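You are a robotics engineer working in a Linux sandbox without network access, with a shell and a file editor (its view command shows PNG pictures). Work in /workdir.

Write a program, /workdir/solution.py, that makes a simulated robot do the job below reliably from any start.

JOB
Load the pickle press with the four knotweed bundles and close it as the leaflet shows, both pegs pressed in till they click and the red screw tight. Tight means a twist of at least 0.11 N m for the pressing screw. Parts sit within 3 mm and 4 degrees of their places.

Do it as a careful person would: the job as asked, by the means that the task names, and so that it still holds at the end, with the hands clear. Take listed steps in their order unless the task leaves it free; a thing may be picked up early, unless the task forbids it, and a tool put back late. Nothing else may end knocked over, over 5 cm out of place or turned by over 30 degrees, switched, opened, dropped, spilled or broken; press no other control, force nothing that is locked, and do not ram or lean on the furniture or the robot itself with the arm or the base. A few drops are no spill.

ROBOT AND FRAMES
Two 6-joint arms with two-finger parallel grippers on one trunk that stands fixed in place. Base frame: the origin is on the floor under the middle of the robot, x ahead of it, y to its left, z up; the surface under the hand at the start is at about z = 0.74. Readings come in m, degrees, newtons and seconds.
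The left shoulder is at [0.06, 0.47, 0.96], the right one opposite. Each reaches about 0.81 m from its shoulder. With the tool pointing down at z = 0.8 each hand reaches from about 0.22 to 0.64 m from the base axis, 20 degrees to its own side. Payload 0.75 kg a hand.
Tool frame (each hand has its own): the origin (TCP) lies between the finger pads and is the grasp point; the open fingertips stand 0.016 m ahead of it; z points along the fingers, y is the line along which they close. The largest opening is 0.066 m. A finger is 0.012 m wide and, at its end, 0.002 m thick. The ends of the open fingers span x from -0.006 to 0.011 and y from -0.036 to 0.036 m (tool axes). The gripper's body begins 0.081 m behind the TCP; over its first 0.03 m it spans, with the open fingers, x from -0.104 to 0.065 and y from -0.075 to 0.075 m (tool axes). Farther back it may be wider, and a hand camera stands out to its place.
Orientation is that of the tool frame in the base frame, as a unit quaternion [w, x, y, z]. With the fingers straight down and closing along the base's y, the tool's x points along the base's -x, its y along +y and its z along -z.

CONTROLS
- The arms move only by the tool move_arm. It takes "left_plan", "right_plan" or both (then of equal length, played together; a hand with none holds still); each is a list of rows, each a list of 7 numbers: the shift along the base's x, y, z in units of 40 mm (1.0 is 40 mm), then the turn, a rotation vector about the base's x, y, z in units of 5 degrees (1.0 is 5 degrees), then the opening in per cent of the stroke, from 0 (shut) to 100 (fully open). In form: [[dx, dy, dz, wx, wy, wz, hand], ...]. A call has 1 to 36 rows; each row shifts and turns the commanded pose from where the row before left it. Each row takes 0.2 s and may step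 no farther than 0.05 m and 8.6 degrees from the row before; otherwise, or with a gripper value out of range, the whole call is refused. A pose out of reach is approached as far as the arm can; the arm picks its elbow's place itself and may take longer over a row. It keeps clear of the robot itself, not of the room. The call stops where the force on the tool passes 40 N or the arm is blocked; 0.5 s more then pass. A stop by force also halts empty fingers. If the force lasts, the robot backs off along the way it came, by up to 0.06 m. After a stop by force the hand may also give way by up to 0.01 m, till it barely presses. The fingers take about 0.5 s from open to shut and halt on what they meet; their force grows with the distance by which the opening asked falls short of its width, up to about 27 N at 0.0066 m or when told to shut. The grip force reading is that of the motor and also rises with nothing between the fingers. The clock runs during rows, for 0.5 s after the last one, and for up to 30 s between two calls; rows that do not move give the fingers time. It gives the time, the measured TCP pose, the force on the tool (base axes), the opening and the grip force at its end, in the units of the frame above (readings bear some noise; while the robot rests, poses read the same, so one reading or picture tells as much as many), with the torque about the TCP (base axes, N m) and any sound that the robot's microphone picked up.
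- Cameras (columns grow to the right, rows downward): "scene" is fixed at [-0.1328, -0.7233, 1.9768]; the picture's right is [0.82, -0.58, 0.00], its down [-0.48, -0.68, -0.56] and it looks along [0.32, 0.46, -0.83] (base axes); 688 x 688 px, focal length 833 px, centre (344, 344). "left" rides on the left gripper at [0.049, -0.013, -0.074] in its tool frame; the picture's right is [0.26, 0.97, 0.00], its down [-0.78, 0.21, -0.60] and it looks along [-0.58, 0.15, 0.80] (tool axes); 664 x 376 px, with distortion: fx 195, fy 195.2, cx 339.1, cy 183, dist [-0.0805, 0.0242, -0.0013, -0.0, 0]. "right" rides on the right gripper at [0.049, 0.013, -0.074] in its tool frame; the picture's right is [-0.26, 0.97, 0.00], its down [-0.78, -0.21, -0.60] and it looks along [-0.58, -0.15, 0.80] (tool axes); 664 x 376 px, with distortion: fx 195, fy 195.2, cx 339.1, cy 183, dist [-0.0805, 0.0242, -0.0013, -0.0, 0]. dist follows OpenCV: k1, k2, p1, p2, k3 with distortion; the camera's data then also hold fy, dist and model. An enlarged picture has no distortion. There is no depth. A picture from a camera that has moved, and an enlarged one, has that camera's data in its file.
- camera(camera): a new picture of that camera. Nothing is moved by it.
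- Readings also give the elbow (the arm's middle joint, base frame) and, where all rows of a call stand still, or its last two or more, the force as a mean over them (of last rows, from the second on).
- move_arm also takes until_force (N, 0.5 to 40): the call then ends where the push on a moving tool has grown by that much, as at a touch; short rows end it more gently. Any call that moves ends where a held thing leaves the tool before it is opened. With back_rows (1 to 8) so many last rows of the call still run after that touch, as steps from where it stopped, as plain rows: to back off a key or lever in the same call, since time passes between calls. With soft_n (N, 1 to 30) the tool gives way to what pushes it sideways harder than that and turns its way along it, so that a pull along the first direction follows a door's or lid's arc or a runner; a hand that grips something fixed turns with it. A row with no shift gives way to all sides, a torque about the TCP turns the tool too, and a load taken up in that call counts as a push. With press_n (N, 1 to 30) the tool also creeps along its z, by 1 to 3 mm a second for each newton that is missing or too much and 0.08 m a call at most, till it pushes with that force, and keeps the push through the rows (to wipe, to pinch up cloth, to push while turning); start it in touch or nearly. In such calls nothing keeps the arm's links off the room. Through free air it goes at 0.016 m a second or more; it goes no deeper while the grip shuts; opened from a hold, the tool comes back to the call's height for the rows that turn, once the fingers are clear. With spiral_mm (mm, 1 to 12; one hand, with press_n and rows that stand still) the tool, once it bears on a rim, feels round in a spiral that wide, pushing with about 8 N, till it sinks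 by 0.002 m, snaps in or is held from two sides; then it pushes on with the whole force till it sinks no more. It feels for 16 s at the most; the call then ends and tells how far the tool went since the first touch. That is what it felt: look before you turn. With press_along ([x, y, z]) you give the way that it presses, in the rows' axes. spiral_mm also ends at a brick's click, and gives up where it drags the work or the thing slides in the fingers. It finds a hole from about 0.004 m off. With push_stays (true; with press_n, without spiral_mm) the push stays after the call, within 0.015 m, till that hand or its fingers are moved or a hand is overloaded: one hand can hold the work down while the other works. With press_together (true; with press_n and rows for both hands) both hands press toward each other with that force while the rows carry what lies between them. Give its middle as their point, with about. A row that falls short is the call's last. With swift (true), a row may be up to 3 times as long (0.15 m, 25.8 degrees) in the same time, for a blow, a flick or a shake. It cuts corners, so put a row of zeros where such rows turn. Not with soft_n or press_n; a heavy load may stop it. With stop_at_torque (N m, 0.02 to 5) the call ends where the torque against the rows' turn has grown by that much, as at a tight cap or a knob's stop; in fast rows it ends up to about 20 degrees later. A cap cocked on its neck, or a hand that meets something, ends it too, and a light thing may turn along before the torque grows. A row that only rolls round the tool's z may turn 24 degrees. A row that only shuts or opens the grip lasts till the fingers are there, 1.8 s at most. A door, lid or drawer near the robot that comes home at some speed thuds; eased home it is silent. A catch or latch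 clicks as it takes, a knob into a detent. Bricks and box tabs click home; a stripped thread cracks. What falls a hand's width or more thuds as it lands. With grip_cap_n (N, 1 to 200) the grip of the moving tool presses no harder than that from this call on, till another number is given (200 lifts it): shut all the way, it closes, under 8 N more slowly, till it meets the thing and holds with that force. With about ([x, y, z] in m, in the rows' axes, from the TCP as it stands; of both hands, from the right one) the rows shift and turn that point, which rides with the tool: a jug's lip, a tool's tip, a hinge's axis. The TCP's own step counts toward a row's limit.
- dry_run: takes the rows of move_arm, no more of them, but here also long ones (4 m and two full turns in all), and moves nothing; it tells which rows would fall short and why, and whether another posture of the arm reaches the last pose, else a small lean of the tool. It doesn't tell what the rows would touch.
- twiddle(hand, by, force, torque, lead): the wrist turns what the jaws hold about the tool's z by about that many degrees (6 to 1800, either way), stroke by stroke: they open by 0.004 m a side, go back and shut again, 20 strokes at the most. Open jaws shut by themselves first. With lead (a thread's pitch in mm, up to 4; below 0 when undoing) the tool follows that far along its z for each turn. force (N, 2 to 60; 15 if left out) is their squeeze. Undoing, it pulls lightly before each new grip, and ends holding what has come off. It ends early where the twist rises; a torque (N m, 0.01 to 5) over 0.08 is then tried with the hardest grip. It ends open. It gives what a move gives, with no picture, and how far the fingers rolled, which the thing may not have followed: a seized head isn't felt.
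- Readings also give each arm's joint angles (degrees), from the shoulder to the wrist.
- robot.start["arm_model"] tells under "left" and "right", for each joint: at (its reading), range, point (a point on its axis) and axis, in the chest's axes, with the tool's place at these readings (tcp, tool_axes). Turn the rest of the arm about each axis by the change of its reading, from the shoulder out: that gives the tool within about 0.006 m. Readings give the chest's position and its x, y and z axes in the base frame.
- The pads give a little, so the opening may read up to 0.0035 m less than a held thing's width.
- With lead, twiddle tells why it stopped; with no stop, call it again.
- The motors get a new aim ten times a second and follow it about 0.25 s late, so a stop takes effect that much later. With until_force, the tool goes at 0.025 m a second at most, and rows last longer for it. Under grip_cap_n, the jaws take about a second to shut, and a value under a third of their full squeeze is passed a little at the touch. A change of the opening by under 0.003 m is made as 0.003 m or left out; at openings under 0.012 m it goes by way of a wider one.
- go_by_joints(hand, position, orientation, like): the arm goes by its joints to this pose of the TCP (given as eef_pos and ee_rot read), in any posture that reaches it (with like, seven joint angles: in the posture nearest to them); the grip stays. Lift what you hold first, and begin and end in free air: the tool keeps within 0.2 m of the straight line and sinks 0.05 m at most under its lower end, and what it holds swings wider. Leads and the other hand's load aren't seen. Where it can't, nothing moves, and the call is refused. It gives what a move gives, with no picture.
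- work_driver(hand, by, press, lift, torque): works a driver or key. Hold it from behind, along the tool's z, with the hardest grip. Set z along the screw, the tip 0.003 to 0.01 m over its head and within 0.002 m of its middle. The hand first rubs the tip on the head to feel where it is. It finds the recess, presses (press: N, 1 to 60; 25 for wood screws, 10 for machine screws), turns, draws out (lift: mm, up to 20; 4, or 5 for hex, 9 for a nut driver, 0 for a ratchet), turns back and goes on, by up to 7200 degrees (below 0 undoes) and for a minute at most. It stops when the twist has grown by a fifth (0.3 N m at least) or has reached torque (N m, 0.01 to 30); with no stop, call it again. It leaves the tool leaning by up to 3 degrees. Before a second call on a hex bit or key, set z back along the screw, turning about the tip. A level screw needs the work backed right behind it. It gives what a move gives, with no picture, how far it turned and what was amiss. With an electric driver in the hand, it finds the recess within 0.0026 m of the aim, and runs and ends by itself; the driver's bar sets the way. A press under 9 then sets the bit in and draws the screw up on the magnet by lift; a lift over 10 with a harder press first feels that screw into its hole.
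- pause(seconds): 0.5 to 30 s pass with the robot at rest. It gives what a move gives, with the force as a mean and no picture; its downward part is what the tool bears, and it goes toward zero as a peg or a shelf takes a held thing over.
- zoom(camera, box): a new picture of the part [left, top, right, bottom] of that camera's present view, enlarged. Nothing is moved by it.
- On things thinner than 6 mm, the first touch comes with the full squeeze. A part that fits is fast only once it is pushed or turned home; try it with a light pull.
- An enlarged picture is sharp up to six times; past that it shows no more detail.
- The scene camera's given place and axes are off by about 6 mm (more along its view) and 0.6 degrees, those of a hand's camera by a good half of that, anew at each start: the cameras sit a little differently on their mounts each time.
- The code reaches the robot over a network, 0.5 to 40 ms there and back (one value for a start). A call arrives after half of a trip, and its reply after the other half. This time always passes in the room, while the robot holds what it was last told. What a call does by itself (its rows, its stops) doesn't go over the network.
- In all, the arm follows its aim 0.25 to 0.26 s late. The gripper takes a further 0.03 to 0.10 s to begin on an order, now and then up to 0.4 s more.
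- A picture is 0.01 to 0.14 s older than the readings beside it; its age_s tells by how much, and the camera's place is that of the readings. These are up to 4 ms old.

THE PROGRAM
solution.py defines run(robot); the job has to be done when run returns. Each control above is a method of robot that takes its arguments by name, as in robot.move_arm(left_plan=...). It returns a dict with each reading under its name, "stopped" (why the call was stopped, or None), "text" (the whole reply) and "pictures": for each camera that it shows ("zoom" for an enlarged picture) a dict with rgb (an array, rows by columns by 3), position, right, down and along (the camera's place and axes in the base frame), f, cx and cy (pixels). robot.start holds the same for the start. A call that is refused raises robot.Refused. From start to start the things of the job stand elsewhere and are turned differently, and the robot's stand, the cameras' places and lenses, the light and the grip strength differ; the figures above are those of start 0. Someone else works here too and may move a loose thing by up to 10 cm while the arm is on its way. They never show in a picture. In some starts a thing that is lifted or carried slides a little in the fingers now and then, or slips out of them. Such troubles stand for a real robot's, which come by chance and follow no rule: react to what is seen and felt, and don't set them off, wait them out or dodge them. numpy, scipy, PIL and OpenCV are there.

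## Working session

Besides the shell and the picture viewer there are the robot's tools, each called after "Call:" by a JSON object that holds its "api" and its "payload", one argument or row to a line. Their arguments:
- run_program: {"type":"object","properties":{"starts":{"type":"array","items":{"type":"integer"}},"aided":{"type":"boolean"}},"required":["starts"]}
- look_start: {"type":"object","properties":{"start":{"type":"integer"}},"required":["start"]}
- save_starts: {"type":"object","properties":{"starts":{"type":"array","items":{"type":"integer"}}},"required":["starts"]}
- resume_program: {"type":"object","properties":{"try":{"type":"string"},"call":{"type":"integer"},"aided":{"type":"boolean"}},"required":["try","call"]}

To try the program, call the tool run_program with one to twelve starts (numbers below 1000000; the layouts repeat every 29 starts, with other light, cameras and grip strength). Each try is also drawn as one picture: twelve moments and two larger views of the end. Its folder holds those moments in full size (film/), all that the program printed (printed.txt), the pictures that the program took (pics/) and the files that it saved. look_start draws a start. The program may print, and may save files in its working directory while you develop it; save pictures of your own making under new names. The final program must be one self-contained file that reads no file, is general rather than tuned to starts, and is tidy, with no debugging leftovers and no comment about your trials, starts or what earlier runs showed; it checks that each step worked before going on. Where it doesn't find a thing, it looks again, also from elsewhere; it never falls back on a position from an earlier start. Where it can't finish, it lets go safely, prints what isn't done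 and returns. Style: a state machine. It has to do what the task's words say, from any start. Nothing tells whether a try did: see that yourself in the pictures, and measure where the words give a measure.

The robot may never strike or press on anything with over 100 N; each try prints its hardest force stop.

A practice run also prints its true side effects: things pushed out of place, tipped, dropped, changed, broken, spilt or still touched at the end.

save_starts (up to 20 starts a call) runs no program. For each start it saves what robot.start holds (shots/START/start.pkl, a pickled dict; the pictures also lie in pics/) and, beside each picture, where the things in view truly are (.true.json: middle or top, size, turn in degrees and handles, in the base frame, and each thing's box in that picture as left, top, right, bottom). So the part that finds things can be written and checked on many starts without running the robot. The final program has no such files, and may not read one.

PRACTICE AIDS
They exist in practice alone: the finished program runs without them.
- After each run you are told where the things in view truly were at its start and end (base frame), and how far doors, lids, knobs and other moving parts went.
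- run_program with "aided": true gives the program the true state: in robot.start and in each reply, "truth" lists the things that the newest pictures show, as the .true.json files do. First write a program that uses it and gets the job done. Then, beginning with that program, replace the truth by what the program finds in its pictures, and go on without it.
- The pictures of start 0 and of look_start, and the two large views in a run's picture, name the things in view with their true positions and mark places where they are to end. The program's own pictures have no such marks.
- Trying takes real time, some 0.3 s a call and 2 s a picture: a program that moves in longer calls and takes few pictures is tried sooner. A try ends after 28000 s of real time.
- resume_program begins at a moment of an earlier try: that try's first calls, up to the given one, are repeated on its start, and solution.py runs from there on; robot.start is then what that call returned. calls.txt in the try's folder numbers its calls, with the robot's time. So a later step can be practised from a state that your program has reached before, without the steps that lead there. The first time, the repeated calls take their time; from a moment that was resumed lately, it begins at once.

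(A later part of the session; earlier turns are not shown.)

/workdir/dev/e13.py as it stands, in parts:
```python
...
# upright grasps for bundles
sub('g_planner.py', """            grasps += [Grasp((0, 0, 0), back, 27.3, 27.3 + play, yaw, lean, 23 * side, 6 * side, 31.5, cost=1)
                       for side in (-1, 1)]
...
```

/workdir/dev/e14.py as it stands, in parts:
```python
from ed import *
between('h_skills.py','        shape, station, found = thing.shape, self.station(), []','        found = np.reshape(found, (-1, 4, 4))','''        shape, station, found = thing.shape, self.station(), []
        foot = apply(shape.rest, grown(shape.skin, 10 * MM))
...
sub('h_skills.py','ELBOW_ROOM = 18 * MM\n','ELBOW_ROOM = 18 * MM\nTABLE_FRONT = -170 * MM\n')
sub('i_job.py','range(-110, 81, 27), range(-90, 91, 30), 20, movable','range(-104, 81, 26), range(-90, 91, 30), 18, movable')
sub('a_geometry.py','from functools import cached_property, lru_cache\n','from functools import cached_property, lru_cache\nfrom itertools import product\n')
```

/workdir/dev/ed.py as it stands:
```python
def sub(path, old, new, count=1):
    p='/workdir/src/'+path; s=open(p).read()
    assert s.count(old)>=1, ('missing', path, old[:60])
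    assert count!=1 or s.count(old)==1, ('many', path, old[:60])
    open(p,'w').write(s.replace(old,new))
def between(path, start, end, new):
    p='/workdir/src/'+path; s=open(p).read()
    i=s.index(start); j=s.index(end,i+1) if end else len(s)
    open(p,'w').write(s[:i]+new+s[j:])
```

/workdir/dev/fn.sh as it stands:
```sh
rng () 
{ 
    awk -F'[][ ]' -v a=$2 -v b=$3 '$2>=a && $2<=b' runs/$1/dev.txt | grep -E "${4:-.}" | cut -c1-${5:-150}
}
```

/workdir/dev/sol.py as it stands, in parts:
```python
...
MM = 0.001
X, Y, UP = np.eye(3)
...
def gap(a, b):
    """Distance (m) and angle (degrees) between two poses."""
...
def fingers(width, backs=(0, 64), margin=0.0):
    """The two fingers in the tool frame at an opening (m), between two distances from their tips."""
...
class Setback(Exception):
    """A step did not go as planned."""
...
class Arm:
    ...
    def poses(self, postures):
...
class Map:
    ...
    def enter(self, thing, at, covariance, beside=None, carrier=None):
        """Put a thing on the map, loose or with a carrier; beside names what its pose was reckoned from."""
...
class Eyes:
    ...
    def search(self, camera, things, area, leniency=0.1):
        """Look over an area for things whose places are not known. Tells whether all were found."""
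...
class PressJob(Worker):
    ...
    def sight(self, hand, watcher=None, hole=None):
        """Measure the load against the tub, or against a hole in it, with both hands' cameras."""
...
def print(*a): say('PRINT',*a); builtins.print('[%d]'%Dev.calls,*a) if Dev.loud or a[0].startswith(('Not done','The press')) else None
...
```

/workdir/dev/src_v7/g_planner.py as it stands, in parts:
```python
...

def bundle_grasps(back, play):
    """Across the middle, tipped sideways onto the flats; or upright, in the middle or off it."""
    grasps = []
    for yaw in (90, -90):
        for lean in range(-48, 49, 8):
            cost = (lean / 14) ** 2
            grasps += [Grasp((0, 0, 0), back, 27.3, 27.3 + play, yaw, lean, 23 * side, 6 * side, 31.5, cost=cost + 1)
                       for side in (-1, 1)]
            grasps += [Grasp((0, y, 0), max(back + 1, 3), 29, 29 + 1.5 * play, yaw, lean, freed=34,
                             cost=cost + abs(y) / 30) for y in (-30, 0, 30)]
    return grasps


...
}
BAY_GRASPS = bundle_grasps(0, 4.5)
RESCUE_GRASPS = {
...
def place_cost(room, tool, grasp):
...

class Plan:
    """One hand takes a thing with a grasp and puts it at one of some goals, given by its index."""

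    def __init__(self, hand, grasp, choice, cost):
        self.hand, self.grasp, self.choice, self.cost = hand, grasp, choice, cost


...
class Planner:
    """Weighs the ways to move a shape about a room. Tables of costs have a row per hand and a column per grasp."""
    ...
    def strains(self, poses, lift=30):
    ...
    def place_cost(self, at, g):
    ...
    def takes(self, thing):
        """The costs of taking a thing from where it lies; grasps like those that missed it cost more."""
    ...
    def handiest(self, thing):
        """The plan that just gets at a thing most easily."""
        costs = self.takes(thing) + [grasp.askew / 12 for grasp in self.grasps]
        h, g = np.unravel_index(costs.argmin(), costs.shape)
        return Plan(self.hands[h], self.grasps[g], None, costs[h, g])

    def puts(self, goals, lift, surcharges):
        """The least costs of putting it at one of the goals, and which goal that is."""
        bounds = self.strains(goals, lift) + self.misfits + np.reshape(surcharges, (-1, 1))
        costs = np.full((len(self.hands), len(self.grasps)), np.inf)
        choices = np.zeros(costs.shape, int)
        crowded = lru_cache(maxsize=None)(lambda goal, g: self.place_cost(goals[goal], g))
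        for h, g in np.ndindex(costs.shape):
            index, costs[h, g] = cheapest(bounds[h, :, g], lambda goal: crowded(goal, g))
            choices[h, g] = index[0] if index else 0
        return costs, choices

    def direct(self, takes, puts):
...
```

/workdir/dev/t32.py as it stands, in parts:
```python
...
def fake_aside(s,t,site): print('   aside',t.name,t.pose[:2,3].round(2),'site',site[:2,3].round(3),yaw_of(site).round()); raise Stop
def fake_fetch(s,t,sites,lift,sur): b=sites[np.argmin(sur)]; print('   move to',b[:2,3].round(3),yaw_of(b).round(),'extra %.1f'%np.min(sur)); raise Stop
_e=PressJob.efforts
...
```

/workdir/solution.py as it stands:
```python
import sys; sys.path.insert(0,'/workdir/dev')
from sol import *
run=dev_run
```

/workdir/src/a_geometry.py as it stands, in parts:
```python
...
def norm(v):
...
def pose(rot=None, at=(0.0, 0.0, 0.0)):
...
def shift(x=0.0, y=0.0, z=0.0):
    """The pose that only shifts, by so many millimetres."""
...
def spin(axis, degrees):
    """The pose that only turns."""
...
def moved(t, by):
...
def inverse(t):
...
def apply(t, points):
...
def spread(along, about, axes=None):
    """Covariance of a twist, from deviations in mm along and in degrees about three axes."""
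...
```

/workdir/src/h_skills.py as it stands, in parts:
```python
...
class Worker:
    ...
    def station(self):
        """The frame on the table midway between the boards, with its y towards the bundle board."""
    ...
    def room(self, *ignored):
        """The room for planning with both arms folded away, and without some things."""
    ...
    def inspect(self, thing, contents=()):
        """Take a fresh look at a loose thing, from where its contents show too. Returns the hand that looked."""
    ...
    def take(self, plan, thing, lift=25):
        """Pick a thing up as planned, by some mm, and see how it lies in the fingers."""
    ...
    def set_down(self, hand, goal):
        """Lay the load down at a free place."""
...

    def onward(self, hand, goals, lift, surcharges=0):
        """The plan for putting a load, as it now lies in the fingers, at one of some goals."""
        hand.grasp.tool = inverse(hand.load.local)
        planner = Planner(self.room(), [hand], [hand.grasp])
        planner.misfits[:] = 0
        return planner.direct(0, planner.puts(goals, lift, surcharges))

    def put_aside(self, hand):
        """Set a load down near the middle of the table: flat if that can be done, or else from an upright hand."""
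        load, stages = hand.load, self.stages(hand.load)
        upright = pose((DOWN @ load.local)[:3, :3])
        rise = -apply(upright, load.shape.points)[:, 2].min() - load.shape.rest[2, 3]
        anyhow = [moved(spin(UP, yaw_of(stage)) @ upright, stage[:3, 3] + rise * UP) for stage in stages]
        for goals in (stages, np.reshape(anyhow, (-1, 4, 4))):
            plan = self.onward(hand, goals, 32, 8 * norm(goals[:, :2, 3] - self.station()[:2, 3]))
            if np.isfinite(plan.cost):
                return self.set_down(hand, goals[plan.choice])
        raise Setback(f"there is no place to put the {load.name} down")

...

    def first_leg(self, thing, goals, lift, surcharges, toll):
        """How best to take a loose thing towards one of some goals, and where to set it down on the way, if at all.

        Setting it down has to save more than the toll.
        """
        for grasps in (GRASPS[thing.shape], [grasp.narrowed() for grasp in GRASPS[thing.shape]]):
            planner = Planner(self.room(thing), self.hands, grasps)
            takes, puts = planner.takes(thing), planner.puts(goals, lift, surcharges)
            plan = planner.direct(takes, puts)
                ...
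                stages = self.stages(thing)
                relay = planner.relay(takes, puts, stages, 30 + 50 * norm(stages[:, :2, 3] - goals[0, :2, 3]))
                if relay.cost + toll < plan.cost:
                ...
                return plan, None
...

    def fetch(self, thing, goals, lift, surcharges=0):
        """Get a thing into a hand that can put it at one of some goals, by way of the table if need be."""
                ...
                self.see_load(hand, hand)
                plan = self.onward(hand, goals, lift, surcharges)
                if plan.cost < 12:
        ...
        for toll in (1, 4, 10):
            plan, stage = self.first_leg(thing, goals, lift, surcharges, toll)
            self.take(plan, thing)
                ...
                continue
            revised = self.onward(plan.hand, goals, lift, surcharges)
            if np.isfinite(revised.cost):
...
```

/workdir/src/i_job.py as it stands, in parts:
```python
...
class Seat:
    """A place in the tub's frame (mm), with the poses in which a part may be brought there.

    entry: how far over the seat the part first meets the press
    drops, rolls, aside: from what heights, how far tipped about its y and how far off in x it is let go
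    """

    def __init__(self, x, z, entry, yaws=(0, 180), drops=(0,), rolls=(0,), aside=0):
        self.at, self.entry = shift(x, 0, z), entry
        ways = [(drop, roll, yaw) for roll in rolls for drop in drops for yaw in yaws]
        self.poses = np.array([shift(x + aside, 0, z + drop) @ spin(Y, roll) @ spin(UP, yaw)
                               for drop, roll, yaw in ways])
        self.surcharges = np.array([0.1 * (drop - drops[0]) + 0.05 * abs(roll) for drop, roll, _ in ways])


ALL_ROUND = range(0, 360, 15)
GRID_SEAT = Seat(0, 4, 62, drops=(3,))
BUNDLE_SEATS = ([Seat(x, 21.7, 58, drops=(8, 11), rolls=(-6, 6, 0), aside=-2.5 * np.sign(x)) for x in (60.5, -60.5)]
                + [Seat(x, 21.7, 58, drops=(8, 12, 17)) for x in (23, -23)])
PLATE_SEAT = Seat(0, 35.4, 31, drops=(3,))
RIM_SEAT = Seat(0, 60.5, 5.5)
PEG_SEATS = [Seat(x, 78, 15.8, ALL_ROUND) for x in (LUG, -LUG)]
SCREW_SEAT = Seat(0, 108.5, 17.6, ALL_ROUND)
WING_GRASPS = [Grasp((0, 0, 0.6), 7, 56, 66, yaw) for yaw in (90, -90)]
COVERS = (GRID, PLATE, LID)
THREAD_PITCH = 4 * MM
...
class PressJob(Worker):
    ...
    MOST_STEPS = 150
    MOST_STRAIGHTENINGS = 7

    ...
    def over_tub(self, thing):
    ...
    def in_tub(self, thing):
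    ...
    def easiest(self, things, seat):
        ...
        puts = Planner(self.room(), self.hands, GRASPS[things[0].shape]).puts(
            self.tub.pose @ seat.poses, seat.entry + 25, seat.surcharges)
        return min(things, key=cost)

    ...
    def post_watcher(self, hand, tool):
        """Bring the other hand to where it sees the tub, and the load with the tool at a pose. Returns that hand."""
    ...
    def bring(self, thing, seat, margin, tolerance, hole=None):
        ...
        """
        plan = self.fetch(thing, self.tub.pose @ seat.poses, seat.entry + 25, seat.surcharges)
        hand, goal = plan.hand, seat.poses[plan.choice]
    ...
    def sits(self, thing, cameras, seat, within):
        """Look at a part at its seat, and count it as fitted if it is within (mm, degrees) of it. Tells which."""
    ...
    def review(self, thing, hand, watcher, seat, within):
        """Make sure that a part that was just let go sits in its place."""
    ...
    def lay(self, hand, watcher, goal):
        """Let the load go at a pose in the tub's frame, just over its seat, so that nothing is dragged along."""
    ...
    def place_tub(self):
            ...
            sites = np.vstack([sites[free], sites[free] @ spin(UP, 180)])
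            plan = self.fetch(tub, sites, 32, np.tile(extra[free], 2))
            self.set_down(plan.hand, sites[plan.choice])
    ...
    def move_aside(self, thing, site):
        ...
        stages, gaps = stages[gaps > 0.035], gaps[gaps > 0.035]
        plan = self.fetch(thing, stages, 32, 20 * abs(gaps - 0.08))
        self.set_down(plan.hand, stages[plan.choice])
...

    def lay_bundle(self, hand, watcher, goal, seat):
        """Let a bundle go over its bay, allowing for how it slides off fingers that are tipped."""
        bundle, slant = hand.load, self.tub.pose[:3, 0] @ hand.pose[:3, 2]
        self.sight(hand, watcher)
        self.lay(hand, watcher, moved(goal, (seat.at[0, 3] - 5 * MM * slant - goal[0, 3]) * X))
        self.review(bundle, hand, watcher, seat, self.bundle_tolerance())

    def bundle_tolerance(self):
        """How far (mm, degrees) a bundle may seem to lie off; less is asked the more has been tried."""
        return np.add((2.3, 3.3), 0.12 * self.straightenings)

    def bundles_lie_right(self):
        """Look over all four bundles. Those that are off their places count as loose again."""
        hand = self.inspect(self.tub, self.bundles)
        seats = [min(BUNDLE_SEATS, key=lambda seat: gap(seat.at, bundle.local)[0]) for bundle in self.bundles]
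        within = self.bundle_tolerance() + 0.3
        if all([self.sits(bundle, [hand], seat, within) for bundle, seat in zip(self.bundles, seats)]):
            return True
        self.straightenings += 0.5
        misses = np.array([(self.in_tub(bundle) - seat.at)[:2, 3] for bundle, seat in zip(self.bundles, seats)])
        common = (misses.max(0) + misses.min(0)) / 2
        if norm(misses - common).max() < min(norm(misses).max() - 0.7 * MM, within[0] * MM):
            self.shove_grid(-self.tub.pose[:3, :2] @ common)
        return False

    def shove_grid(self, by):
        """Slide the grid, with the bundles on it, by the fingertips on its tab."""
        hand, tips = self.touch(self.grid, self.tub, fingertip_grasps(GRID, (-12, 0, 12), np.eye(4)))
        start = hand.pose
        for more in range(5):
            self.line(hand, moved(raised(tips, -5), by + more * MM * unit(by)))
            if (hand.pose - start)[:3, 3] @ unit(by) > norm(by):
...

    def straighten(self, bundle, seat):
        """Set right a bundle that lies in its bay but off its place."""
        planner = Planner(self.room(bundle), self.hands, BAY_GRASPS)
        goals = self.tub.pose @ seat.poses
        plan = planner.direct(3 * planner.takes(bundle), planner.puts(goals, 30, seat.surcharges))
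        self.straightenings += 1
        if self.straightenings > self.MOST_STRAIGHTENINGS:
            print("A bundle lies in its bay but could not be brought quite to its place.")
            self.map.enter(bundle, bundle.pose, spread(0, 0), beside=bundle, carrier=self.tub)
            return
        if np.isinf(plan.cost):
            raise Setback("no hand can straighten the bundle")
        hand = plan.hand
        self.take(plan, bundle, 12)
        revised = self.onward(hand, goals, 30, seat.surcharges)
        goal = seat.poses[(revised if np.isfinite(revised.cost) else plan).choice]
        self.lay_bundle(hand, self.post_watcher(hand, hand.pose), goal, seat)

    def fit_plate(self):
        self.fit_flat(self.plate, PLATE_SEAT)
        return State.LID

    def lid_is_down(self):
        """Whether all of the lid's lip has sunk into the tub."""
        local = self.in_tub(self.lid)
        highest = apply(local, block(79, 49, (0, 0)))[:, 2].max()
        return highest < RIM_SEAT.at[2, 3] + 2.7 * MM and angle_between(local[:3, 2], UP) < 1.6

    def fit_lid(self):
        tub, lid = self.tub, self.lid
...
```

```bash
cd /workdir; cat > dev/rel4.py <<'EOF'
import re,glob,sys,numpy as np
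rows=[]
num=r'\[\s*(-?[\d.]+)\s+(-?[\d.]+)\s+(-?[\d.]+)\s*\]'
for pre in sys.argv[1:]:
  for d in sorted(glob.glob(f'/workdir/runs/{pre}_start*')):
    took=sight=laid=None; w=None
    for l in open(d+'/dev.txt'):
        if 'TOOK bundle' in l: took=l.split('TOOK bundle ')[1].replace('yaw lean roll ','').split(); laid=None
        m=re.search(r'grip \w+ (\S+) -> (\S+)',l)
        if m:
            if float(m.group(1))==0: w=float(m.group(2))
            else: op=float(m.group(2))
        m=re.search('SIGHT bundle '+num+r' yaw \S+ tilt (\S+) TRUE '+num+r' yaw \S+ tilt (\S+)',l)
        if m: sight=np.array(m.groups(),float)
        m=re.search('LAID '+num+' grasp '+num,l)
        if m and took: laid=np.array(m.groups(),float); opened=op
        m=re.search(r'REVIEW (\w+) bundle '+num+r' yaw (\S+).*TRUE '+num,l)
        if m and laid is not None:
            v=np.array(m.groups()[1:],float); s=np.sign(v[0])
            if abs(v[0])>42:
                rows.append((round(laid[2]),np.degrees(np.arcsin((60.5-abs(laid[0]))/5)),d[-11:],sight[3],sight[7],sight[2]-21.7,w,opened,s*(v[0]-sight[0])))
            laid=None
for r in sorted(rows): print('z%d tool %.0f %s est tilt %.0f true %.0f drop %.1f w %.1f open %.1f moved %.1f'%r)
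EOF
python3 dev/rel4.py 055 056 057 058
```

```text
z30 tool 20 056_start25 est tilt 6 true 4 drop 7.9 w 26.6 open 31.4 moved 0.6
z30 tool 20 057_start19 est tilt 6 true 3 drop 7.8 w 26.8 open 31.6 moved 0.2
z30 tool 20 057_start24 est tilt 6 true 1 drop 7.5 w 26.6 open 31.7 moved -0.2
z30 tool 21 057_start25 est tilt 6 true 4 drop 7.5 w 26.6 open 31.4 moved -0.2
z30 tool 22 /057_start1 est tilt 7 true 2 drop 8.2 w 26.6 open 31.5 moved 0.9
z30 tool 22 057_start25 est tilt 6 true 4 drop 8.2 w 25.6 open 31.7 moved 1.4
z30 tool 22 058_start13 est tilt 6 true 2 drop 8.4 w 25.9 open 31.9 moved 0.1
z30 tool 22 058_start19 est tilt 6 true 2 drop 8.0 w 26.7 open 31.6 moved 0.5
z30 tool 24 /058_start8 est tilt 6 true 5 drop 6.4 w 26.4 open 31.3 moved 2.0
z30 tool 24 056_start28 est tilt 6 true 6 drop 7.2 w 26.5 open 31.7 moved 1.2
z30 tool 24 057_start27 est tilt 6 true 59 drop 7.3 w 26.0 open 31.9 moved 0.7
z30 tool 24 058_start13 est tilt 6 true 5 drop 6.8 w 26.3 open 31.2 moved -2.7
z30 tool 27 /058_start5 est tilt 0 true 5 drop 8.0 w 26.5 open 31.3 moved 1.1
z30 tool 31 055_start20 est tilt 5 true 2 drop 7.3 w 25.5 open 31.5 moved 1.5
z30 tool 34 055_start23 est tilt 6 true 5 drop 7.2 w 25.8 open 31.7 moved 0.3
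z30 tool 35 055_start17 est tilt 6 true 1 drop 7.6 w 26.6 open 31.7 moved 2.3
z30 tool 38 055_start23 est tilt 6 true 2 drop 8.9 w 25.3 open 31.2 moved -0.3
z33 tool 20 056_start24 est tilt 6 true 1 drop 12.3 w 26.6 open 31.7 moved 0.5
z33 tool 20 057_start16 est tilt 6 true 4 drop 10.9 w 26.5 open 31.5 moved 1.9
z33 tool 21 057_start16 est tilt 6 true 3 drop 10.5 w 26.5 open 31.5 moved 2.2
z33 tool 21 058_start16 est tilt 6 true 2 drop 10.7 w 26.5 open 31.5 moved 2.3
z33 tool 22 /056_start0 est tilt 6 true 2 drop 10.5 w 26.2 open 31.1 moved 1.5
z33 tool 22 /056_start0 est tilt 6 true 2 drop 10.4 w 26.4 open 31.3 moved 1.8
z33 tool 22 /057_start1 est tilt 6 true 4 drop 11.1 w 26.2 open 31.5 moved 0.6
z33 tool 22 /057_start2 est tilt 6 true 125 drop 9.9 w 25.3 open 31.4 moved 0.3
z33 tool 22 /058_start5 est tilt 6 true 3 drop 10.4 w 26.2 open 30.9 moved 2.7
z33 tool 22 056_start21 est tilt 6 true 7 drop 10.2 w 25.5 open 31.5 moved 0.1
z33 tool 22 056_start21 est tilt 6 true 3 drop 10.5 w 26.3 open 31.2 moved 1.5
z33 tool 22 056_start25 est tilt 6 true 6 drop 11.6 w 25.6 open 31.7 moved 3.4
z33 tool 22 056_start26 est tilt 6 true 1 drop 11.0 w 26.9 open 31.9 moved 2.8
z33 tool 22 057_start19 est tilt 6 true 0 drop 10.3 w 26.5 open 31.9 moved 1.9
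z33 tool 24 /057_start1 est tilt 6 true 6 drop 10.9 w 26.2 open 31.2 moved 3.2
z33 tool 24 /058_start1 est tilt 6 true 0 drop 11.4 w 26.2 open 31.2 moved 0.6
z33 tool 24 /058_start1 est tilt 6 true 8 drop 10.7 w 26.6 open 31.2 moved -0.4
z33 tool 24 056_start24 est tilt 6 true 4 drop 9.6 w 25.6 open 31.4 moved 3.6
z33 tool 24 056_start27 est tilt 6 true 5 drop 9.9 w 26.4 open 31.9 moved -0.1
z33 tool 24 057_start24 est tilt 6 true 2 drop 11.3 w 26.2 open 31.0 moved 3.1
z33 tool 24 057_start27 est tilt 6 true 1 drop 10.3 w 26.6 open 31.4 moved 5.7
z33 tool 24 058_start13 est tilt 6 true 4 drop 10.9 w 25.9 open 31.8 moved 3.0
z33 tool 24 058_start24 est tilt 6 true 0 drop 10.1 w 26.2 open 31.0 moved 2.1
z33 tool 25 056_start19 est tilt 7 true 2 drop 10.6 w 26.8 open 31.9 moved 2.7
z33 tool 25 057_start25 est tilt 6 true 2 drop 11.3 w 26.6 open 31.4 moved 5.0
z33 tool 26 /057_start2 est tilt 0 true 2 drop 11.5 w 26.7 open 31.7 moved 3.8
z33 tool 26 056_start19 est tilt 0 true 3 drop 10.5 w 26.8 open 31.9 moved 2.9
z33 tool 27 056_start26 est tilt 0 true 3 drop 11.4 w 26.9 open 31.6 moved 3.4
z33 tool 27 058_start24 est tilt 0 true 3 drop 10.4 w 26.6 open 31.4 moved 2.9
z33 tool 29 /058_start8 est tilt 0 true 4 drop 9.5 w 26.5 open 31.5 moved 2.9
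z33 tool 29 056_start28 est tilt 0 true 4 drop 10.0 w 26.8 open 31.7 moved 2.6
z33 tool 29 058_start16 est tilt 2 true 4 drop 10.9 w 26.7 open 31.5 moved 2.8
z33 tool 29 058_start19 est tilt 0 true 4 drop 10.9 w 26.7 open 31.5 moved 2.6
z33 tool 30 057_start27 est tilt 0 true 5 drop 11.1 w 26.2 open 31.0 moved 2.6
z33 tool 31 055_start23 est tilt 6 true 1 drop 10.6 w 26.6 open 31.7 moved 2.0
z33 tool 33 055_start22 est tilt 6 true 3 drop 10.9 w 26.2 open 31.4 moved 2.8
z33 tool 34 055_start17 est tilt 6 true 7 drop 11.0 w 26.8 open 31.5 moved 2.4
z33 tool 34 055_start22 est tilt 6 true 1 drop 10.1 w 26.6 open 31.4 moved 2.7
z33 tool 35 055_start20 est tilt 6 true 3 drop 11.4 w 26.0 open 32.0 moved 3.2
z33 tool 37 055_start23 est tilt 0 true 4 drop 10.9 w 28.7 open 31.0 moved 2.9
z33 tool 43 055_start20 est tilt 0 true 1 drop 10.7 w 27.0 open 31.5 moved 1.5
```

```bash
cd /workdir/dev; cat > e15.py <<'EOF'
from ed import *
# goals as one object
sub('g_planner.py','''class Plan:
''','''class Goals:
    """Poses at one of which a thing is to be put, coming down from lift (mm) above, with a surcharge for each.

    tipping is the surcharge for fingers that close along the vertical instead of the level.
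    """

    def __init__(self, poses, lift=32, surcharges=0, tipping=0):
        self.poses, self.lift, self.surcharges, self.tipping = poses, lift, surcharges, tipping


class Plan:
''')
between('g_planner.py','    def puts(self, goals, lift, surcharges):','        costs = np.full(','''    def puts(self, goals):
        """The least costs of putting it at one of the goals, and which goal that is."""
        tipped = abs(goals.poses[:, 2, :3] @ self.tools[:, :3, 1].T)
        bounds = (self.strains(goals.poses, goals.lift) + self.misfits + np.reshape(goals.surcharges, (-1, 1))
                  + goals.tipping * np.maximum(tipped - 0.15, 0))
''')
sub('g_planner.py','self.place_cost(goals[goal], g))','self.place_cost(goals.poses[goal], g))')
sub('g_planner.py','BAY_GRASPS = bundle_grasps(0, 4.5)','BAY_GRASPS = bundle_grasps(0, 4.5) + bundle_grasps(0, 2.5, 3)')
sub('g_planner.py','def bundle_grasps(back, play):','def bundle_grasps(back, play, surcharge=0):')
sub('g_planner.py','cost = (lean / 14) ** 2\n','cost = surcharge + (lean / 14) ** 2\n')
sub('h_skills.py','def onward(self, hand, goals, lift, surcharges=0):','def onward(self, hand, goals):')
sub('h_skills.py','return planner.direct(0, planner.puts(goals, lift, surcharges))','return planner.direct(0, planner.puts(goals))')
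sub('h_skills.py','''        for goals in (stages, np.reshape(anyhow, (-1, 4, 4))):
            plan = self.onward(hand, goals, 32, 8 * norm(goals[:, :2, 3] - self.station()[:2, 3]))
            if np.isfinite(plan.cost):
                return self.set_down(hand, goals[plan.choice])''','''        for places in (stages, np.reshape(anyhow, (-1, 4, 4))):
            plan = self.onward(hand, Goals(places, surcharges=8 * norm(places[:, :2, 3] - self.station()[:2, 3])))
            if np.isfinite(plan.cost):
                return self.set_down(hand, places[plan.choice])''')
sub('h_skills.py','def first_leg(self, thing, goals, lift, surcharges, toll):','def first_leg(self, thing, goals, toll):')
sub('h_skills.py','planner.takes(thing), planner.puts(goals, lift, surcharges)','planner.takes(thing), planner.puts(goals)')
sub('h_skills.py','goals[0, :2, 3]))','goals.poses[0, :2, 3]))')
sub('h_skills.py','def fetch(self, thing, goals, lift, surcharges=0):','def fetch(self, thing, goals):')
sub('h_skills.py','self.onward(hand, goals, lift, surcharges)','self.onward(hand, goals)')
sub('h_skills.py','self.first_leg(thing, goals, lift, surcharges, toll)','self.first_leg(thing, goals, toll)')
sub('h_skills.py','self.onward(plan.hand, goals, lift, surcharges)','self.onward(plan.hand, goals)')
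between('i_job.py','    entry: how far over','PLATE_SEAT =','''    entry: how far over the seat the part first meets the press
    drops, rolls, aside: from what heights, how far tipped about its y and how far off in x it is let go
    tipping: how much it matters there that the fingers close on the level
    """

    def __init__(self, x, z, entry, yaws=(0, 180), drops=(0,), rolls=(0,), aside=0, tipping=0):
        self.at, self.entry, self.tipping = shift(x, 0, z), entry, tipping
        ways = list(product(rolls, drops, yaws))
        self.poses = np.array([shift(x + aside, 0, z + drop) @ spin(Y, roll) @ spin(UP, yaw)
                               for roll, drop, yaw in ways])
        self.surcharges = np.array([0.15 * (drop - drops[0]) + 0.4 * abs(roll) for roll, drop, _ in ways])

    def goals(self, tub, lift=None):
        return Goals(tub.pose @ self.poses, lift or self.entry + 25, self.surcharges, self.tipping)


ALL_ROUND = range(0, 360, 15)
GRID_SEAT = Seat(0, 4, 62, drops=(3,))
OUTER_BAYS = [Seat(60 * side, 21.7, 58, drops=(11,), rolls=(-6, 6, 0), aside=-2.7 * side) for side in (1, -1)]
INNER_BAYS = [Seat(23 * side, 21.7, 58, drops=(18, 21), tipping=20) for side in (1, -1)]
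BUNDLE_SEATS = OUTER_BAYS + INNER_BAYS
''')
sub('i_job.py','''.puts(
            self.tub.pose @ seat.poses, seat.entry + 25, seat.surcharges)''','.puts(seat.goals(self.tub))')
sub('i_job.py','self.fetch(thing, self.tub.pose @ seat.poses, seat.entry + 25, seat.surcharges)','self.fetch(thing, seat.goals(self.tub))')
sub('i_job.py','self.fetch(tub, sites, 32, np.tile(extra[free], 2))','self.fetch(tub, Goals(sites, surcharges=np.tile(extra[free], 2)))')
sub('i_job.py','self.fetch(thing, stages, 32, 20 * abs(gaps - 0.08))','self.fetch(thing, Goals(stages, surcharges=20 * abs(gaps - 0.08)))')
sub('i_job.py','MOST_STRAIGHTENINGS = 7','MOST_STRAIGHTENINGS = 9')
between('i_job.py','    def lay_bundle(self','    def shove_grid','''    def lay_bundle(self, hand, watcher, goal, seat):
        """Let a bundle go over its bay, allowing for how the lower fingertip shoves it aside as it falls past."""
        bundle, half = hand.load, hand.grasp.freed / 2
        self.sight(hand, watcher)
        tips = apply(inverse(self.tub.pose) @ hand.pose, np.array([[0, -half, 16 * MM], [0, half, 16 * MM]]))
        beside = tips[tips[:, 2].argmin(), 0] - self.in_tub(bundle)[0, 3]
        allowance = np.sign(beside) * np.clip(14.7 * MM - abs(beside), 0, 3.3 * MM)
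        self.lay(hand, watcher, moved(goal, (seat.at[0, 3] + allowance - goal[0, 3]) * X))
        self.review(bundle, hand, watcher, seat, self.bundle_tolerance())

    def bundle_tolerance(self):
        """How far (mm, degrees) a bundle may seem to lie off: less while it is easy to get at and little was tried."""
        hemmed_in = sum(self.over_tub(bundle) for bundle in self.bundles) > 2
        return np.add((1.7, 2.5), 0.5 * hemmed_in + 0.08 * self.straightenings)

    def bundles_lie_right(self):
        """Look over all four bundles. Those that are off their places count as loose again."""
        hand = self.inspect(self.tub, self.bundles)
        seats = [min(BUNDLE_SEATS, key=lambda seat: gap(seat.at, bundle.local)[0]) for bundle in self.bundles]
        within = self.bundle_tolerance() + 0.2
        if all([self.sits(bundle, [hand], seat, within) for bundle, seat in zip(self.bundles, seats)]):
            return True
        self.straightenings += 0.5
        misses = np.array([(self.in_tub(bundle) - seat.at)[:2, 3]
                           for bundle, seat in zip(self.bundles, seats) if seat in OUTER_BAYS])
        drift = misses.mean(0)
        if norm(misses - drift).max() + 0.4 * MM < within[0] * MM < norm(misses).max():
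            self.shove_grid(-self.tub.pose[:3, :2] @ drift)
        return False

''')
between('i_job.py','    def straighten(self','    def fit_plate','''    def straighten(self, bundle, seat):
        """Set right a bundle that lies in its bay but off its place, or else take out its neighbour first."""
        self.straightenings += 1
        if self.straightenings > self.MOST_STRAIGHTENINGS:
            print("A bundle lies in its bay but could not be brought quite to its place.")
            self.map.enter(bundle, bundle.pose, spread(0, 0), beside=bundle, carrier=self.tub)
            return
        planner, goals = Planner(self.room(bundle), self.hands, BAY_GRASPS), seat.goals(self.tub, 30)
        plan = planner.direct(3 * planner.takes(bundle), planner.puts(goals))
        if np.isinf(plan.cost):
            self.take_out_neighbour(bundle)
            return
        hand = plan.hand
        self.take(plan, bundle, 12)
        revised = self.onward(hand, goals)
        goal = seat.poses[(revised if np.isfinite(revised.cost) else plan).choice]
        self.lay_bundle(hand, self.post_watcher(hand, hand.pose), goal, seat)

    def take_out_neighbour(self, bundle):
        """Put aside a bundle that lies next to another in the tub, to make room for the fingers."""
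        for other in self.bundles:
            if other is not bundle and self.over_tub(other) and gap(other.pose, bundle.pose)[0] < 55 * MM:
                plan = Planner(self.room(other), self.hands, BAY_GRASPS).handiest(other)
                if np.isfinite(plan.cost):
                    self.take(plan, other, 70)
                    return self.put_aside(plan.hand)
        raise Setback("no hand can straighten the bundle")

''')
sub('g_planner.py',"costs = self.takes(thing) + [grasp.askew / 12 for grasp in self.grasps]","costs = self.takes(thing) + [grasp.askew / 12 + min(grasp.cost, 3) / 2 for grasp in self.grasps]")
EOF
python3 e15.py; cd ..; sed -i 's/def fake_fetch(s,t,sites,lift,sur): b=sites/def fake_fetch(s,t,g): sites,sur=g.poses,g.surcharges; b=sites/' dev/t32.py; cat dev/x12.py; cat dev/build.py; grep -n 'lift\b' src/*.py | grep -v 'free_way' | head -30
```

```text
def run(robot): dev_run(robot,until=State.LID)
import glob,sys
src=''.join(open(f).read() for f in sorted(glob.glob('/workdir/src/?_*.py')))
if 'final' in sys.argv: open('/workdir/solution.py','w').write(src)
else:
    open('/workdir/dev/sol.py','w').write(src+'\n\n'+open('/workdir/dev/hook.py').read())
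    exp=[a for a in sys.argv[1:] if a.endswith('.py')]
    open('/workdir/solution.py','w').write("import sys; sys.path.insert(0,'/workdir/dev')\nfrom sol import *\n"+(open(exp[0]).read() if exp else 'run=dev_run\n'))
src/g_planner.py:172:def strain(hand, tools, lift=30):
src/g_planner.py:174:    postures = hand.arm.postures(hand.as_read(np.stack([tools, backed(tools, 45), raised(tools, lift)])))
src/g_planner.py:198:    """Poses at one of which a thing is to be put, coming down from lift (mm) above, with a surcharge for each.
src/g_planner.py:203:    def __init__(self, poses, lift=32, surcharges=0, tipping=0):
src/g_planner.py:204:        self.poses, self.lift, self.surcharges, self.tipping = poses, lift, surcharges, tipping
src/g_planner.py:235:    def strains(self, poses, lift=30):
src/g_planner.py:236:        return np.array([strain(hand, poses[..., None, :, :] @ self.tools, lift) for hand in self.hands])
src/g_planner.py:263:        bounds = (self.strains(goals.poses, goals.lift) + self.misfits + np.reshape(goals.surcharges, (-1, 1))
src/g_planner.py:305:    detours = [(lift, pull) for lift in (0, 0.025, 0.05, 0.09, 0.15) for pull in (0, 0.06, 0.14, -0.05)]
src/g_planner.py:307:    for lift, pull in [(None, 0), *detours]:
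src/g_planner.py:309:        if lift is not None:
src/g_planner.py:310:            rise = ends[:, 2, 3].max() + lift - ends[:, 2, 3]
src/h_skills.py:218:    def take(self, plan, thing, lift=25):
src/h_skills.py:253:        self.line(hand, raised(hand.pose, lift))
src/i_job.py:20:    def goals(self, tub, lift=None):
src/i_job.py:21:        return Goals(tub.pose @ self.poses, lift or self.entry + 25, self.surcharges, self.tipping)
src/i_job.py:534:        """Keep hold of a peg or the screw, and lift it off, unless it is seen to stand in its hole."""
```

```bash
cd /workdir; echo "def run(robot): Dev.loud=True; dev_run(robot,ck='/workdir/runs/058_start16/ck_BUNDLES_355.pkl',until=State.PLATE)" > dev/x13.py; python3 dev/build.py dev/x13.py; sed -n 353,357p runs/058_start16/calls.txt | cut -c1-150; grep -n '^ *35[456]' runs/058_start16/calls.txt | cut -c1-150
```

```text
353 486.0 s zoom
354 486.2 s zoom
355 486.5 s zoom
356 493.6 s move_arm
357 499.0 s move_arm
354:354 486.2 s zoom
355:355 486.5 s zoom
356:356 493.6 s move_arm
```

Call:
{"api": "resume_program", "payload": {
  "try": "058_start16",
  "call": 355,
  "aided": true
}}

```text
start 16: the program ran to its end; ended at 1004 s after 328 calls; force stops 0; side effects: none; picture: runs/059_start16/film.png
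truly, at the start (base frame, m): pickle press tub middle [0.472, 0.083, 0.773], turned 1.0 degrees; drain grid middle [0.501, 0.264, 0.761], turned 8.0 degrees; knotweed bundle middle [0.37, 0.386, 0.762], turned 4.0 degrees; knotweed bundle middle [0.424, 0.393, 0.762], turned 0.0 degrees; knotweed bundle middle [0.478, 0.381, 0.762], turned -2.0 degrees; knotweed bundle middle [0.687, 0.448, 0.754], turned -168.0 degrees; pressing plate middle [0.46, -0.139, 0.758], turned 0.0 degrees; pickle press lid middle [0.46, -0.259, 0.761], turned 0.0 degrees; locking peg middle [0.317, -0.027, 0.75], turned -136.0 degrees; locking peg middle [0.597, -0.423, 0.75], turned 174.0 degrees; pressing screw middle [0.36, -0.396, 0.761], turned 144.0 degrees; knotweed bundle board middle [0.453, 0.329, 0.744], turned -88.0 degrees; pickle press board middle [0.46, -0.243, 0.754], turned -90.0 degrees
truly, at the end (base frame, m): pickle press tub middle [0.407, 0.102, 0.773], turned -17.0 degrees; drain grid middle [0.408, 0.1, 0.757], turned -17.0 degrees; knotweed bundle middle [0.348, 0.119, 0.762], turned -17.0 degrees; knotweed bundle middle [0.466, 0.081, 0.762], turned 162.0 degrees; knotweed bundle middle [0.43, 0.093, 0.762], turned 164.0 degrees; knotweed bundle middle [0.385, 0.112, 0.762], turned -17.0 degrees; pressing plate middle [0.46, -0.139, 0.758], turned 0.0 degrees; pickle press lid middle [0.46, -0.259, 0.761], turned 0.0 degrees; locking peg middle [0.317, -0.027, 0.75], turned -136.0 degrees; locking peg middle [0.597, -0.423, 0.75], turned 174.0 degrees; pressing screw middle [0.36, -0.396, 0.761], turned 144.0 degrees; knotweed bundle board middle [0.453, 0.329, 0.744], turned -88.0 degrees; pickle press board middle [0.46, -0.243, 0.754], turned -90.0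 degrees; pickle press leaflet middle [0.73, 0.017, 0.873], turned -85.0 degrees
[645] Trying to lay the four bundles on the grid: the fingers met something on the way to the bundle
[661] Trying to lay the four bundles on the grid: the fingers met something on the way to the bundle
[677] Trying to lay the four bundles on the grid: the fingers met something on the way to the bundle
[683] A bundle lies in its bay but could not be brought quite to its place.
```

```bash
cd /workdir; . dev/fn.sh; rng 059_start16 355 700 'PRINT|TOOK|SIGHT|REVIEW F|ALL|LAID|SHOVED|STATE|direct|relay|handiest' 170 | uniq -f2
```

```text
[355 486] STATE BUNDLES t 198 cpu 1
[360 499] ALL G(2.2 -0.4 4 y0 t0) B(-59.5 -0.4 22 y1 t0) B(64.2 -1.3 22 y-1 t0) B(25.3 -0.6 22 y1 t0) B(-25.0 -0.3 22 y0 t57)
[364 499] REVIEW False bundle [63.4 -1.  21.8] yaw -0.5 tilt 0.1 TRUE [64.2 -1.3 22. ] yaw -1 tilt 0
[364 499] ALL G(2.2 -0.4 4 y0 t0) B(-59.5 -0.4 22 y1 t0) B(64.2 -1.3 22 y-1 t0) B(25.3 -0.6 22 y1 t0) B(-25.0 -0.3 22 y0 t57)
[366 499] handiest 0.4 left 90 12 0 0 0.0
[382 530] SHOVED [-1.9  0.3 -0. ] G(1.2 -0.7 4 y0 t0) B(-60.4 -0.7 22 y1 t0) B(62.3 -1.9 22 y-1 t0) B(24.3 -0.9 22 y1 t0) B(-26.0 -0.6 22 y0 t57)
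[382 530] STATE BUNDLES t 226 cpu 8
[386 540] REVIEW False bundle [-25.9  -0.8  21.7] yaw 0.3 tilt 0.2 TRUE [-26.   -0.6  22. ] yaw 0 tilt 57
[386 540] ALL G(1.2 -0.7 4 y0 t0) B(-60.4 -0.7 22 y1 t0) B(62.3 -1.9 22 y-1 t0) B(24.3 -0.9 22 y1 t0) B(-26.0 -0.6 22 y0 t57)
[390 540] REVIEW False bundle [62.7 -1.3 21.8] yaw -0.6 tilt 0.0 TRUE [62.3 -1.9 22. ] yaw -1 tilt 0
[390 540] ALL G(1.2 -0.7 4 y0 t0) B(-60.4 -0.7 22 y1 t0) B(62.3 -1.9 22 y-1 t0) B(24.3 -0.9 22 y1 t0) B(-26.0 -0.6 22 y0 t57)
[392 540] handiest 0.4 left 90 12 0 0 0.0
[408 572] SHOVED [-1.1  0.5  0. ] G(0.3 -1.0 4 y0 t0) B(-60.4 -0.7 22 y1 t0) B(62.3 -1.9 22 y-1 t0) B(24.3 -0.9 22 y1 t0) B(-26.9 -0.9 22 y0 t57)
[408 572] STATE BUNDLES t 254 cpu 15
[412 581] REVIEW False bundle [-26.   -0.7  21.8] yaw 0.4 tilt 0.2 TRUE [-26.9  -0.9  22. ] yaw 0 tilt 57
[412 581] ALL G(0.3 -1.0 4 y0 t0) B(-60.4 -0.7 22 y1 t0) B(62.3 -1.9 22 y-1 t0) B(24.3 -0.9 22 y1 t0) B(-26.9 -0.9 22 y0 t57)
[416 581] REVIEW False bundle [62.6 -1.4 21.8] yaw -0.6 tilt 0.1 TRUE [62.3 -1.9 22. ] yaw -1 tilt 0
[416 581] ALL G(0.3 -1.0 4 y0 t0) B(-60.4 -0.7 22 y1 t0) B(62.3 -1.9 22 y-1 t0) B(24.3 -0.9 22 y1 t0) B(-26.9 -0.9 22 y0 t57)
[418 581] handiest 0.4 left 90 12 0 0 0.0
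[434 614] SHOVED [-1.   0.6  0. ] G(0.6 -1.9 4 y0 t0) B(-61.4 -1.0 22 y1 t0) B(62.6 -2.8 22 y-1 t0) B(23.7 -2.2 22 y1 t0) B(-26.6 -1.9 22 y0 t57)
[434 614] STATE BUNDLES t 283 cpu 22
[438 624] REVIEW False bundle [-26.1  -0.9  21.8] yaw 0.5 tilt 0.2 TRUE [-26.6  -1.9  22. ] yaw 0 tilt 57
[438 624] ALL G(0.6 -1.9 4 y0 t0) B(-61.4 -1.0 22 y1 t0) B(62.6 -2.8 22 y-1 t0) B(23.7 -2.2 22 y1 t0) B(-26.6 -1.9 22 y0 t57)
[442 624] REVIEW False bundle [62.5 -1.4 21.8] yaw -0.6 tilt 0.0 TRUE [62.6 -2.8 22. ] yaw -1 tilt 0
[442 624] ALL G(0.6 -1.9 4 y0 t0) B(-61.4 -1.0 22 y1 t0) B(62.6 -2.8 22 y-1 t0) B(23.7 -2.2 22 y1 t0) B(-26.6 -1.9 22 y0 t57)
[444 624] handiest 0.4 left 90 12 0 0 0.0
[463 663] SHOVED [-1.   0.7  0. ] G(1.5 -1.6 4 y0 t0) B(-60.1 -1.7 22 y1 t0) B(62.6 -2.8 22 y-1 t0) B(24.6 -1.9 22 y1 t0) B(-25.7 -1.6 22 y0 t57)
[463 663] STATE BUNDLES t 312 cpu 29
[467 672] REVIEW False bundle [-25.7  -1.1  21.8] yaw 0.5 tilt 0.1 TRUE [-25.7  -1.6  22. ] yaw 0 tilt 57
[467 672] ALL G(1.5 -1.6 4 y0 t0) B(-60.1 -1.7 22 y1 t0) B(62.6 -2.8 22 y-1 t0) B(24.6 -1.9 22 y1 t0) B(-25.7 -1.6 22 y0 t57)
[471 672] REVIEW False bundle [62.7 -1.7 21.9] yaw -0.7 tilt 0.0 TRUE [62.6 -2.8 22. ] yaw -1 tilt 0
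[471 672] ALL G(1.5 -1.6 4 y0 t0) B(-60.1 -1.7 22 y1 t0) B(62.6 -2.8 22 y-1 t0) B(24.6 -1.9 22 y1 t0) B(-25.7 -1.6 22 y0 t57)
[473 672] handiest 0.5 left 90 12 0 0 0.0
[492 712] SHOVED [-1.2  1.   0. ] G(1.8 -2.6 4 y0 t0) B(-60.1 -1.7 22 y1 t0) B(62.6 -2.8 22 y-1 t0) B(24.6 -1.9 22 y1 t0) B(-25.4 -2.5 22 y0 t57)
[492 712] STATE BUNDLES t 342 cpu 37
[496 720] REVIEW False bundle [-25.7  -1.3  21.8] yaw 0.3 tilt 0.2 TRUE [-25.4  -2.5  22. ] yaw 0 tilt 57
[496 720] ALL G(1.8 -2.6 4 y0 t0) B(-60.1 -1.7 22 y1 t0) B(62.6 -2.8 22 y-1 t0) B(24.6 -1.9 22 y1 t0) B(-25.4 -2.5 22 y0 t57)
[500 720] REVIEW False bundle [62.5 -1.8 21.8] yaw -0.5 tilt 0.1 TRUE [62.6 -2.8 22. ] yaw -1 tilt 0
[500 720] ALL G(1.8 -2.6 4 y0 t0) B(-60.1 -1.7 22 y1 t0) B(62.6 -2.8 22 y-1 t0) B(24.6 -1.9 22 y1 t0) B(-25.4 -2.5 22 y0 t57)
[502 720] handiest 0.5 left 90 0 0 0 0.0
[517 750] SHOVED [-1.1  1.1  0. ] G(-0.7 -1.2 4 y0 t0) B(-62.3 -1.3 22 y1 t0) B(61.3 -2.2 22 y-1 t0) B(23.4 -1.2 22 y1 t0) B(-26.2 0.3 22 y0 t57)
[517 750] STATE BUNDLES t 369 cpu 43
[521 759] REVIEW False bundle [-26.3   0.3  21.7] yaw 0.4 tilt 0.2 TRUE [-26.2   0.3  22. ] yaw 0 tilt 57
[521 759] ALL G(-0.7 -1.2 4 y0 t0) B(-62.3 -1.3 22 y1 t0) B(61.3 -2.2 22 y-1 t0) B(23.4 -1.2 22 y1 t0) B(-26.2 0.3 22 y0 t57)
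[527 759] STATE BUNDLES t 382 cpu 48
[532 764] REVIEW False bundle [-25.8   0.2  21.7] yaw -0.2 tilt 0.3 TRUE [-26.2   0.3  22. ] yaw 0 tilt 57
[532 764] ALL G(-0.7 -1.2 4 y0 t0) B(-62.3 -1.3 22 y1 t0) B(61.3 -2.2 22 y-1 t0) B(23.4 -1.2 22 y1 t0) B(-26.2 0.3 22 y0 t57)
[532 764] direct 11.1
[545 788] TOOK bundle left yaw lean roll -90 8 0 cost 11.1
[545 788] direct 0.3
[551 793] SIGHT bundle [-24.5  -1.6  31.8] yaw 0.4 tilt 1.4 TRUE [-24.4  -2.2  31. ] yaw 1 tilt 52
[556 796] SIGHT bundle [-23.2  -0.3  39.3] yaw -0.3 tilt 0.4 TRUE [-22.8  -0.7  38. ] yaw 1 tilt 53
[558 800] LAID [-23.    0.   39.7] grasp [ 0.1 24.9 17.2]
[563 802] ALL G(0.6 -1.9 4 y0 t0) B(-62.1 -2.2 22 y0 t0) B(61.6 -3.1 22 y-1 t0) B(23.7 -2.2 22 y1 t0) B(-22.8 -0.7 22 y0 t57)
[563 802] STATE BUNDLES t 419 cpu 59
[568 817] ALL G(0.6 -1.9 4 y0 t0) B(-62.1 -2.2 22 y0 t0) B(61.6 -3.1 22 y-1 t0) B(23.7 -2.2 22 y1 t0) B(-22.8 -0.7 22 y0 t57)
[572 817] REVIEW False bundle [62.  -2.4 21.6] yaw -0.4 tilt 0.2 TRUE [61.6 -3.1 22. ] yaw -1 tilt 0
[572 817] ALL G(0.6 -1.9 4 y0 t0) B(-62.1 -2.2 22 y0 t0) B(61.6 -3.1 22 y-1 t0) B(23.7 -2.2 22 y1 t0) B(-22.8 -0.7 22 y0 t57)
[574 817] handiest 1.2 left 90 0 0 0 0.0
[592 855] SHOVED [-0.1  1.8 -0. ] G(1.2 -0.7 4 y0 t0) B(-61.4 -1.0 22 y0 t0) B(62.3 -1.9 22 y-1 t0) B(24.3 -0.9 22 y1 t0) B(-23.4 1.2 22 y1 t57)
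[592 855] STATE BUNDLES t 450 cpu 66
[596 864] ALL G(1.2 -0.7 4 y0 t0) B(-61.4 -1.0 22 y0 t0) B(62.3 -1.9 22 y-1 t0) B(24.3 -0.9 22 y1 t0) B(-23.4 1.2 22 y1 t57)
[600 864] REVIEW False bundle [62.6 -1.6 21.8] yaw -0.4 tilt 0.0 TRUE [62.3 -1.9 22. ] yaw -1 tilt 0
[600 864] ALL G(1.2 -0.7 4 y0 t0) B(-61.4 -1.0 22 y0 t0) B(62.3 -1.9 22 y-1 t0) B(24.3 -0.9 22 y1 t0) B(-23.4 1.2 22 y1 t57)
[602 864] handiest 1.0 left 90 0 0 0 0.0
[618 898] SHOVED [-0.7  1.   0. ] G(0.6 -1.9 4 y0 t0) B(-61.4 -1.0 22 y0 t0) B(62.6 -2.8 22 y-1 t0) B(24.6 -1.9 22 y1 t0) B(-24.9 2.8 22 y0 t57)
[618 898] STATE BUNDLES t 475 cpu 73
[622 907] REVIEW False bundle [-24.5   3.4  21.6] yaw 0.6 tilt 0.1 TRUE [-24.9   2.8  22. ] yaw 0 tilt 57
[622 907] ALL G(0.6 -1.9 4 y0 t0) B(-61.4 -1.0 22 y0 t0) B(62.6 -2.8 22 y-1 t0) B(24.6 -1.9 22 y1 t0) B(-24.9 2.8 22 y0 t57)
[628 907] STATE BUNDLES t 487 cpu 78
[634 915] REVIEW False bundle [-24.5   3.8  21.7] yaw 0.2 tilt 0.1 TRUE [-24.9   2.8  22. ] yaw 0 tilt 57
[634 915] ALL G(0.6 -1.9 4 y0 t0) B(-61.4 -1.0 22 y0 t0) B(62.6 -2.8 22 y-1 t0) B(24.6 -1.9 22 y1 t0) B(-24.9 2.8 22 y0 t57)
[634 915] direct 7.2
[645 940] PRINT Trying to lay the four bundles on the grid: the fingers met something on the way to the bundle
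[645 940] STATE BUNDLES t 506 cpu 86
[651 946] REVIEW False bundle [-23.7   3.7  21.7] yaw 0.3 tilt 0.1 TRUE [-24.    3.1  22. ] yaw 0 tilt 57
[651 946] ALL G(1.5 -1.6 4 y0 t0) B(-60.4 -0.7 22 y0 t0) B(62.6 -2.8 22 y-1 t0) B(24.6 -1.9 22 y1 t0) B(-24.0 3.1 22 y0 t57)
[651 946] direct 7.4
[661 969] PRINT Trying to lay the four bundles on the grid: the fingers met something on the way to the bundle
[661 969] STATE BUNDLES t 526 cpu 93
[667 974] REVIEW False bundle [-23.4   3.5  21.7] yaw -0.2 tilt 0.1 TRUE [-24.    3.1  22. ] yaw 0 tilt 57
[667 974] ALL G(2.5 -1.3 4 y0 t0) B(-60.1 -1.7 22 y0 t0) B(63.5 -2.5 22 y-1 t0) B(25.6 -1.6 22 y1 t0) B(-24.0 3.1 22 y0 t57)
[667 974] direct 16.6
[677 996] PRINT Trying to lay the four bundles on the grid: the fingers met something on the way to the bundle
[677 996] STATE BUNDLES t 544 cpu 100
[683 1004] REVIEW False bundle [-23.2   3.3  21.7] yaw -0.6 tilt 0.1 TRUE [-24.    3.1  22. ] yaw 0 tilt 57
[683 1004] ALL G(1.5 -1.6 4 y0 t0) B(-61.4 -1.0 22 y0 t0) B(62.6 -2.8 22 y-1 t0) B(24.6 -1.9 22 y1 t0) B(-24.0 3.1 22 y0 t57)
[683 1004] PRINT A bundle lies in its bay but could not be brought quite to its place.
[683 1004] STATE BUNDLES t 550 cpu 102
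[683 1004] STATE PLATE t 550 cpu 102
```

```bash
cd /workdir/dev; cat > e16.py <<'EOF'
from ed import *
between('i_job.py','        if all([self.sits(bundle, [hand], seat, within)','    def straighten','''        self.straightenings += 0.5
        return all([self.sits(bundle, [hand], seat, within) for bundle, seat in zip(self.bundles, seats)])

''')
between('i_job.py','OUTER_BAYS = ','PLATE_SEAT =','''BUNDLE_SEATS = ([Seat(60 * side, 21.7, 58, drops=(11,), rolls=(-6, 6, 0), aside=-2.7 * side) for side in (1, -1)]
                + [Seat(23 * side, 21.7, 58, drops=(18, 21), tipping=20) for side in (1, -1)])
''')
EOF
python3 e16.py; sed -i '/shove_grid/d' hook.py; cd ..; python3 dev/build.py dev/x13.py
```

```text
(no output)
```

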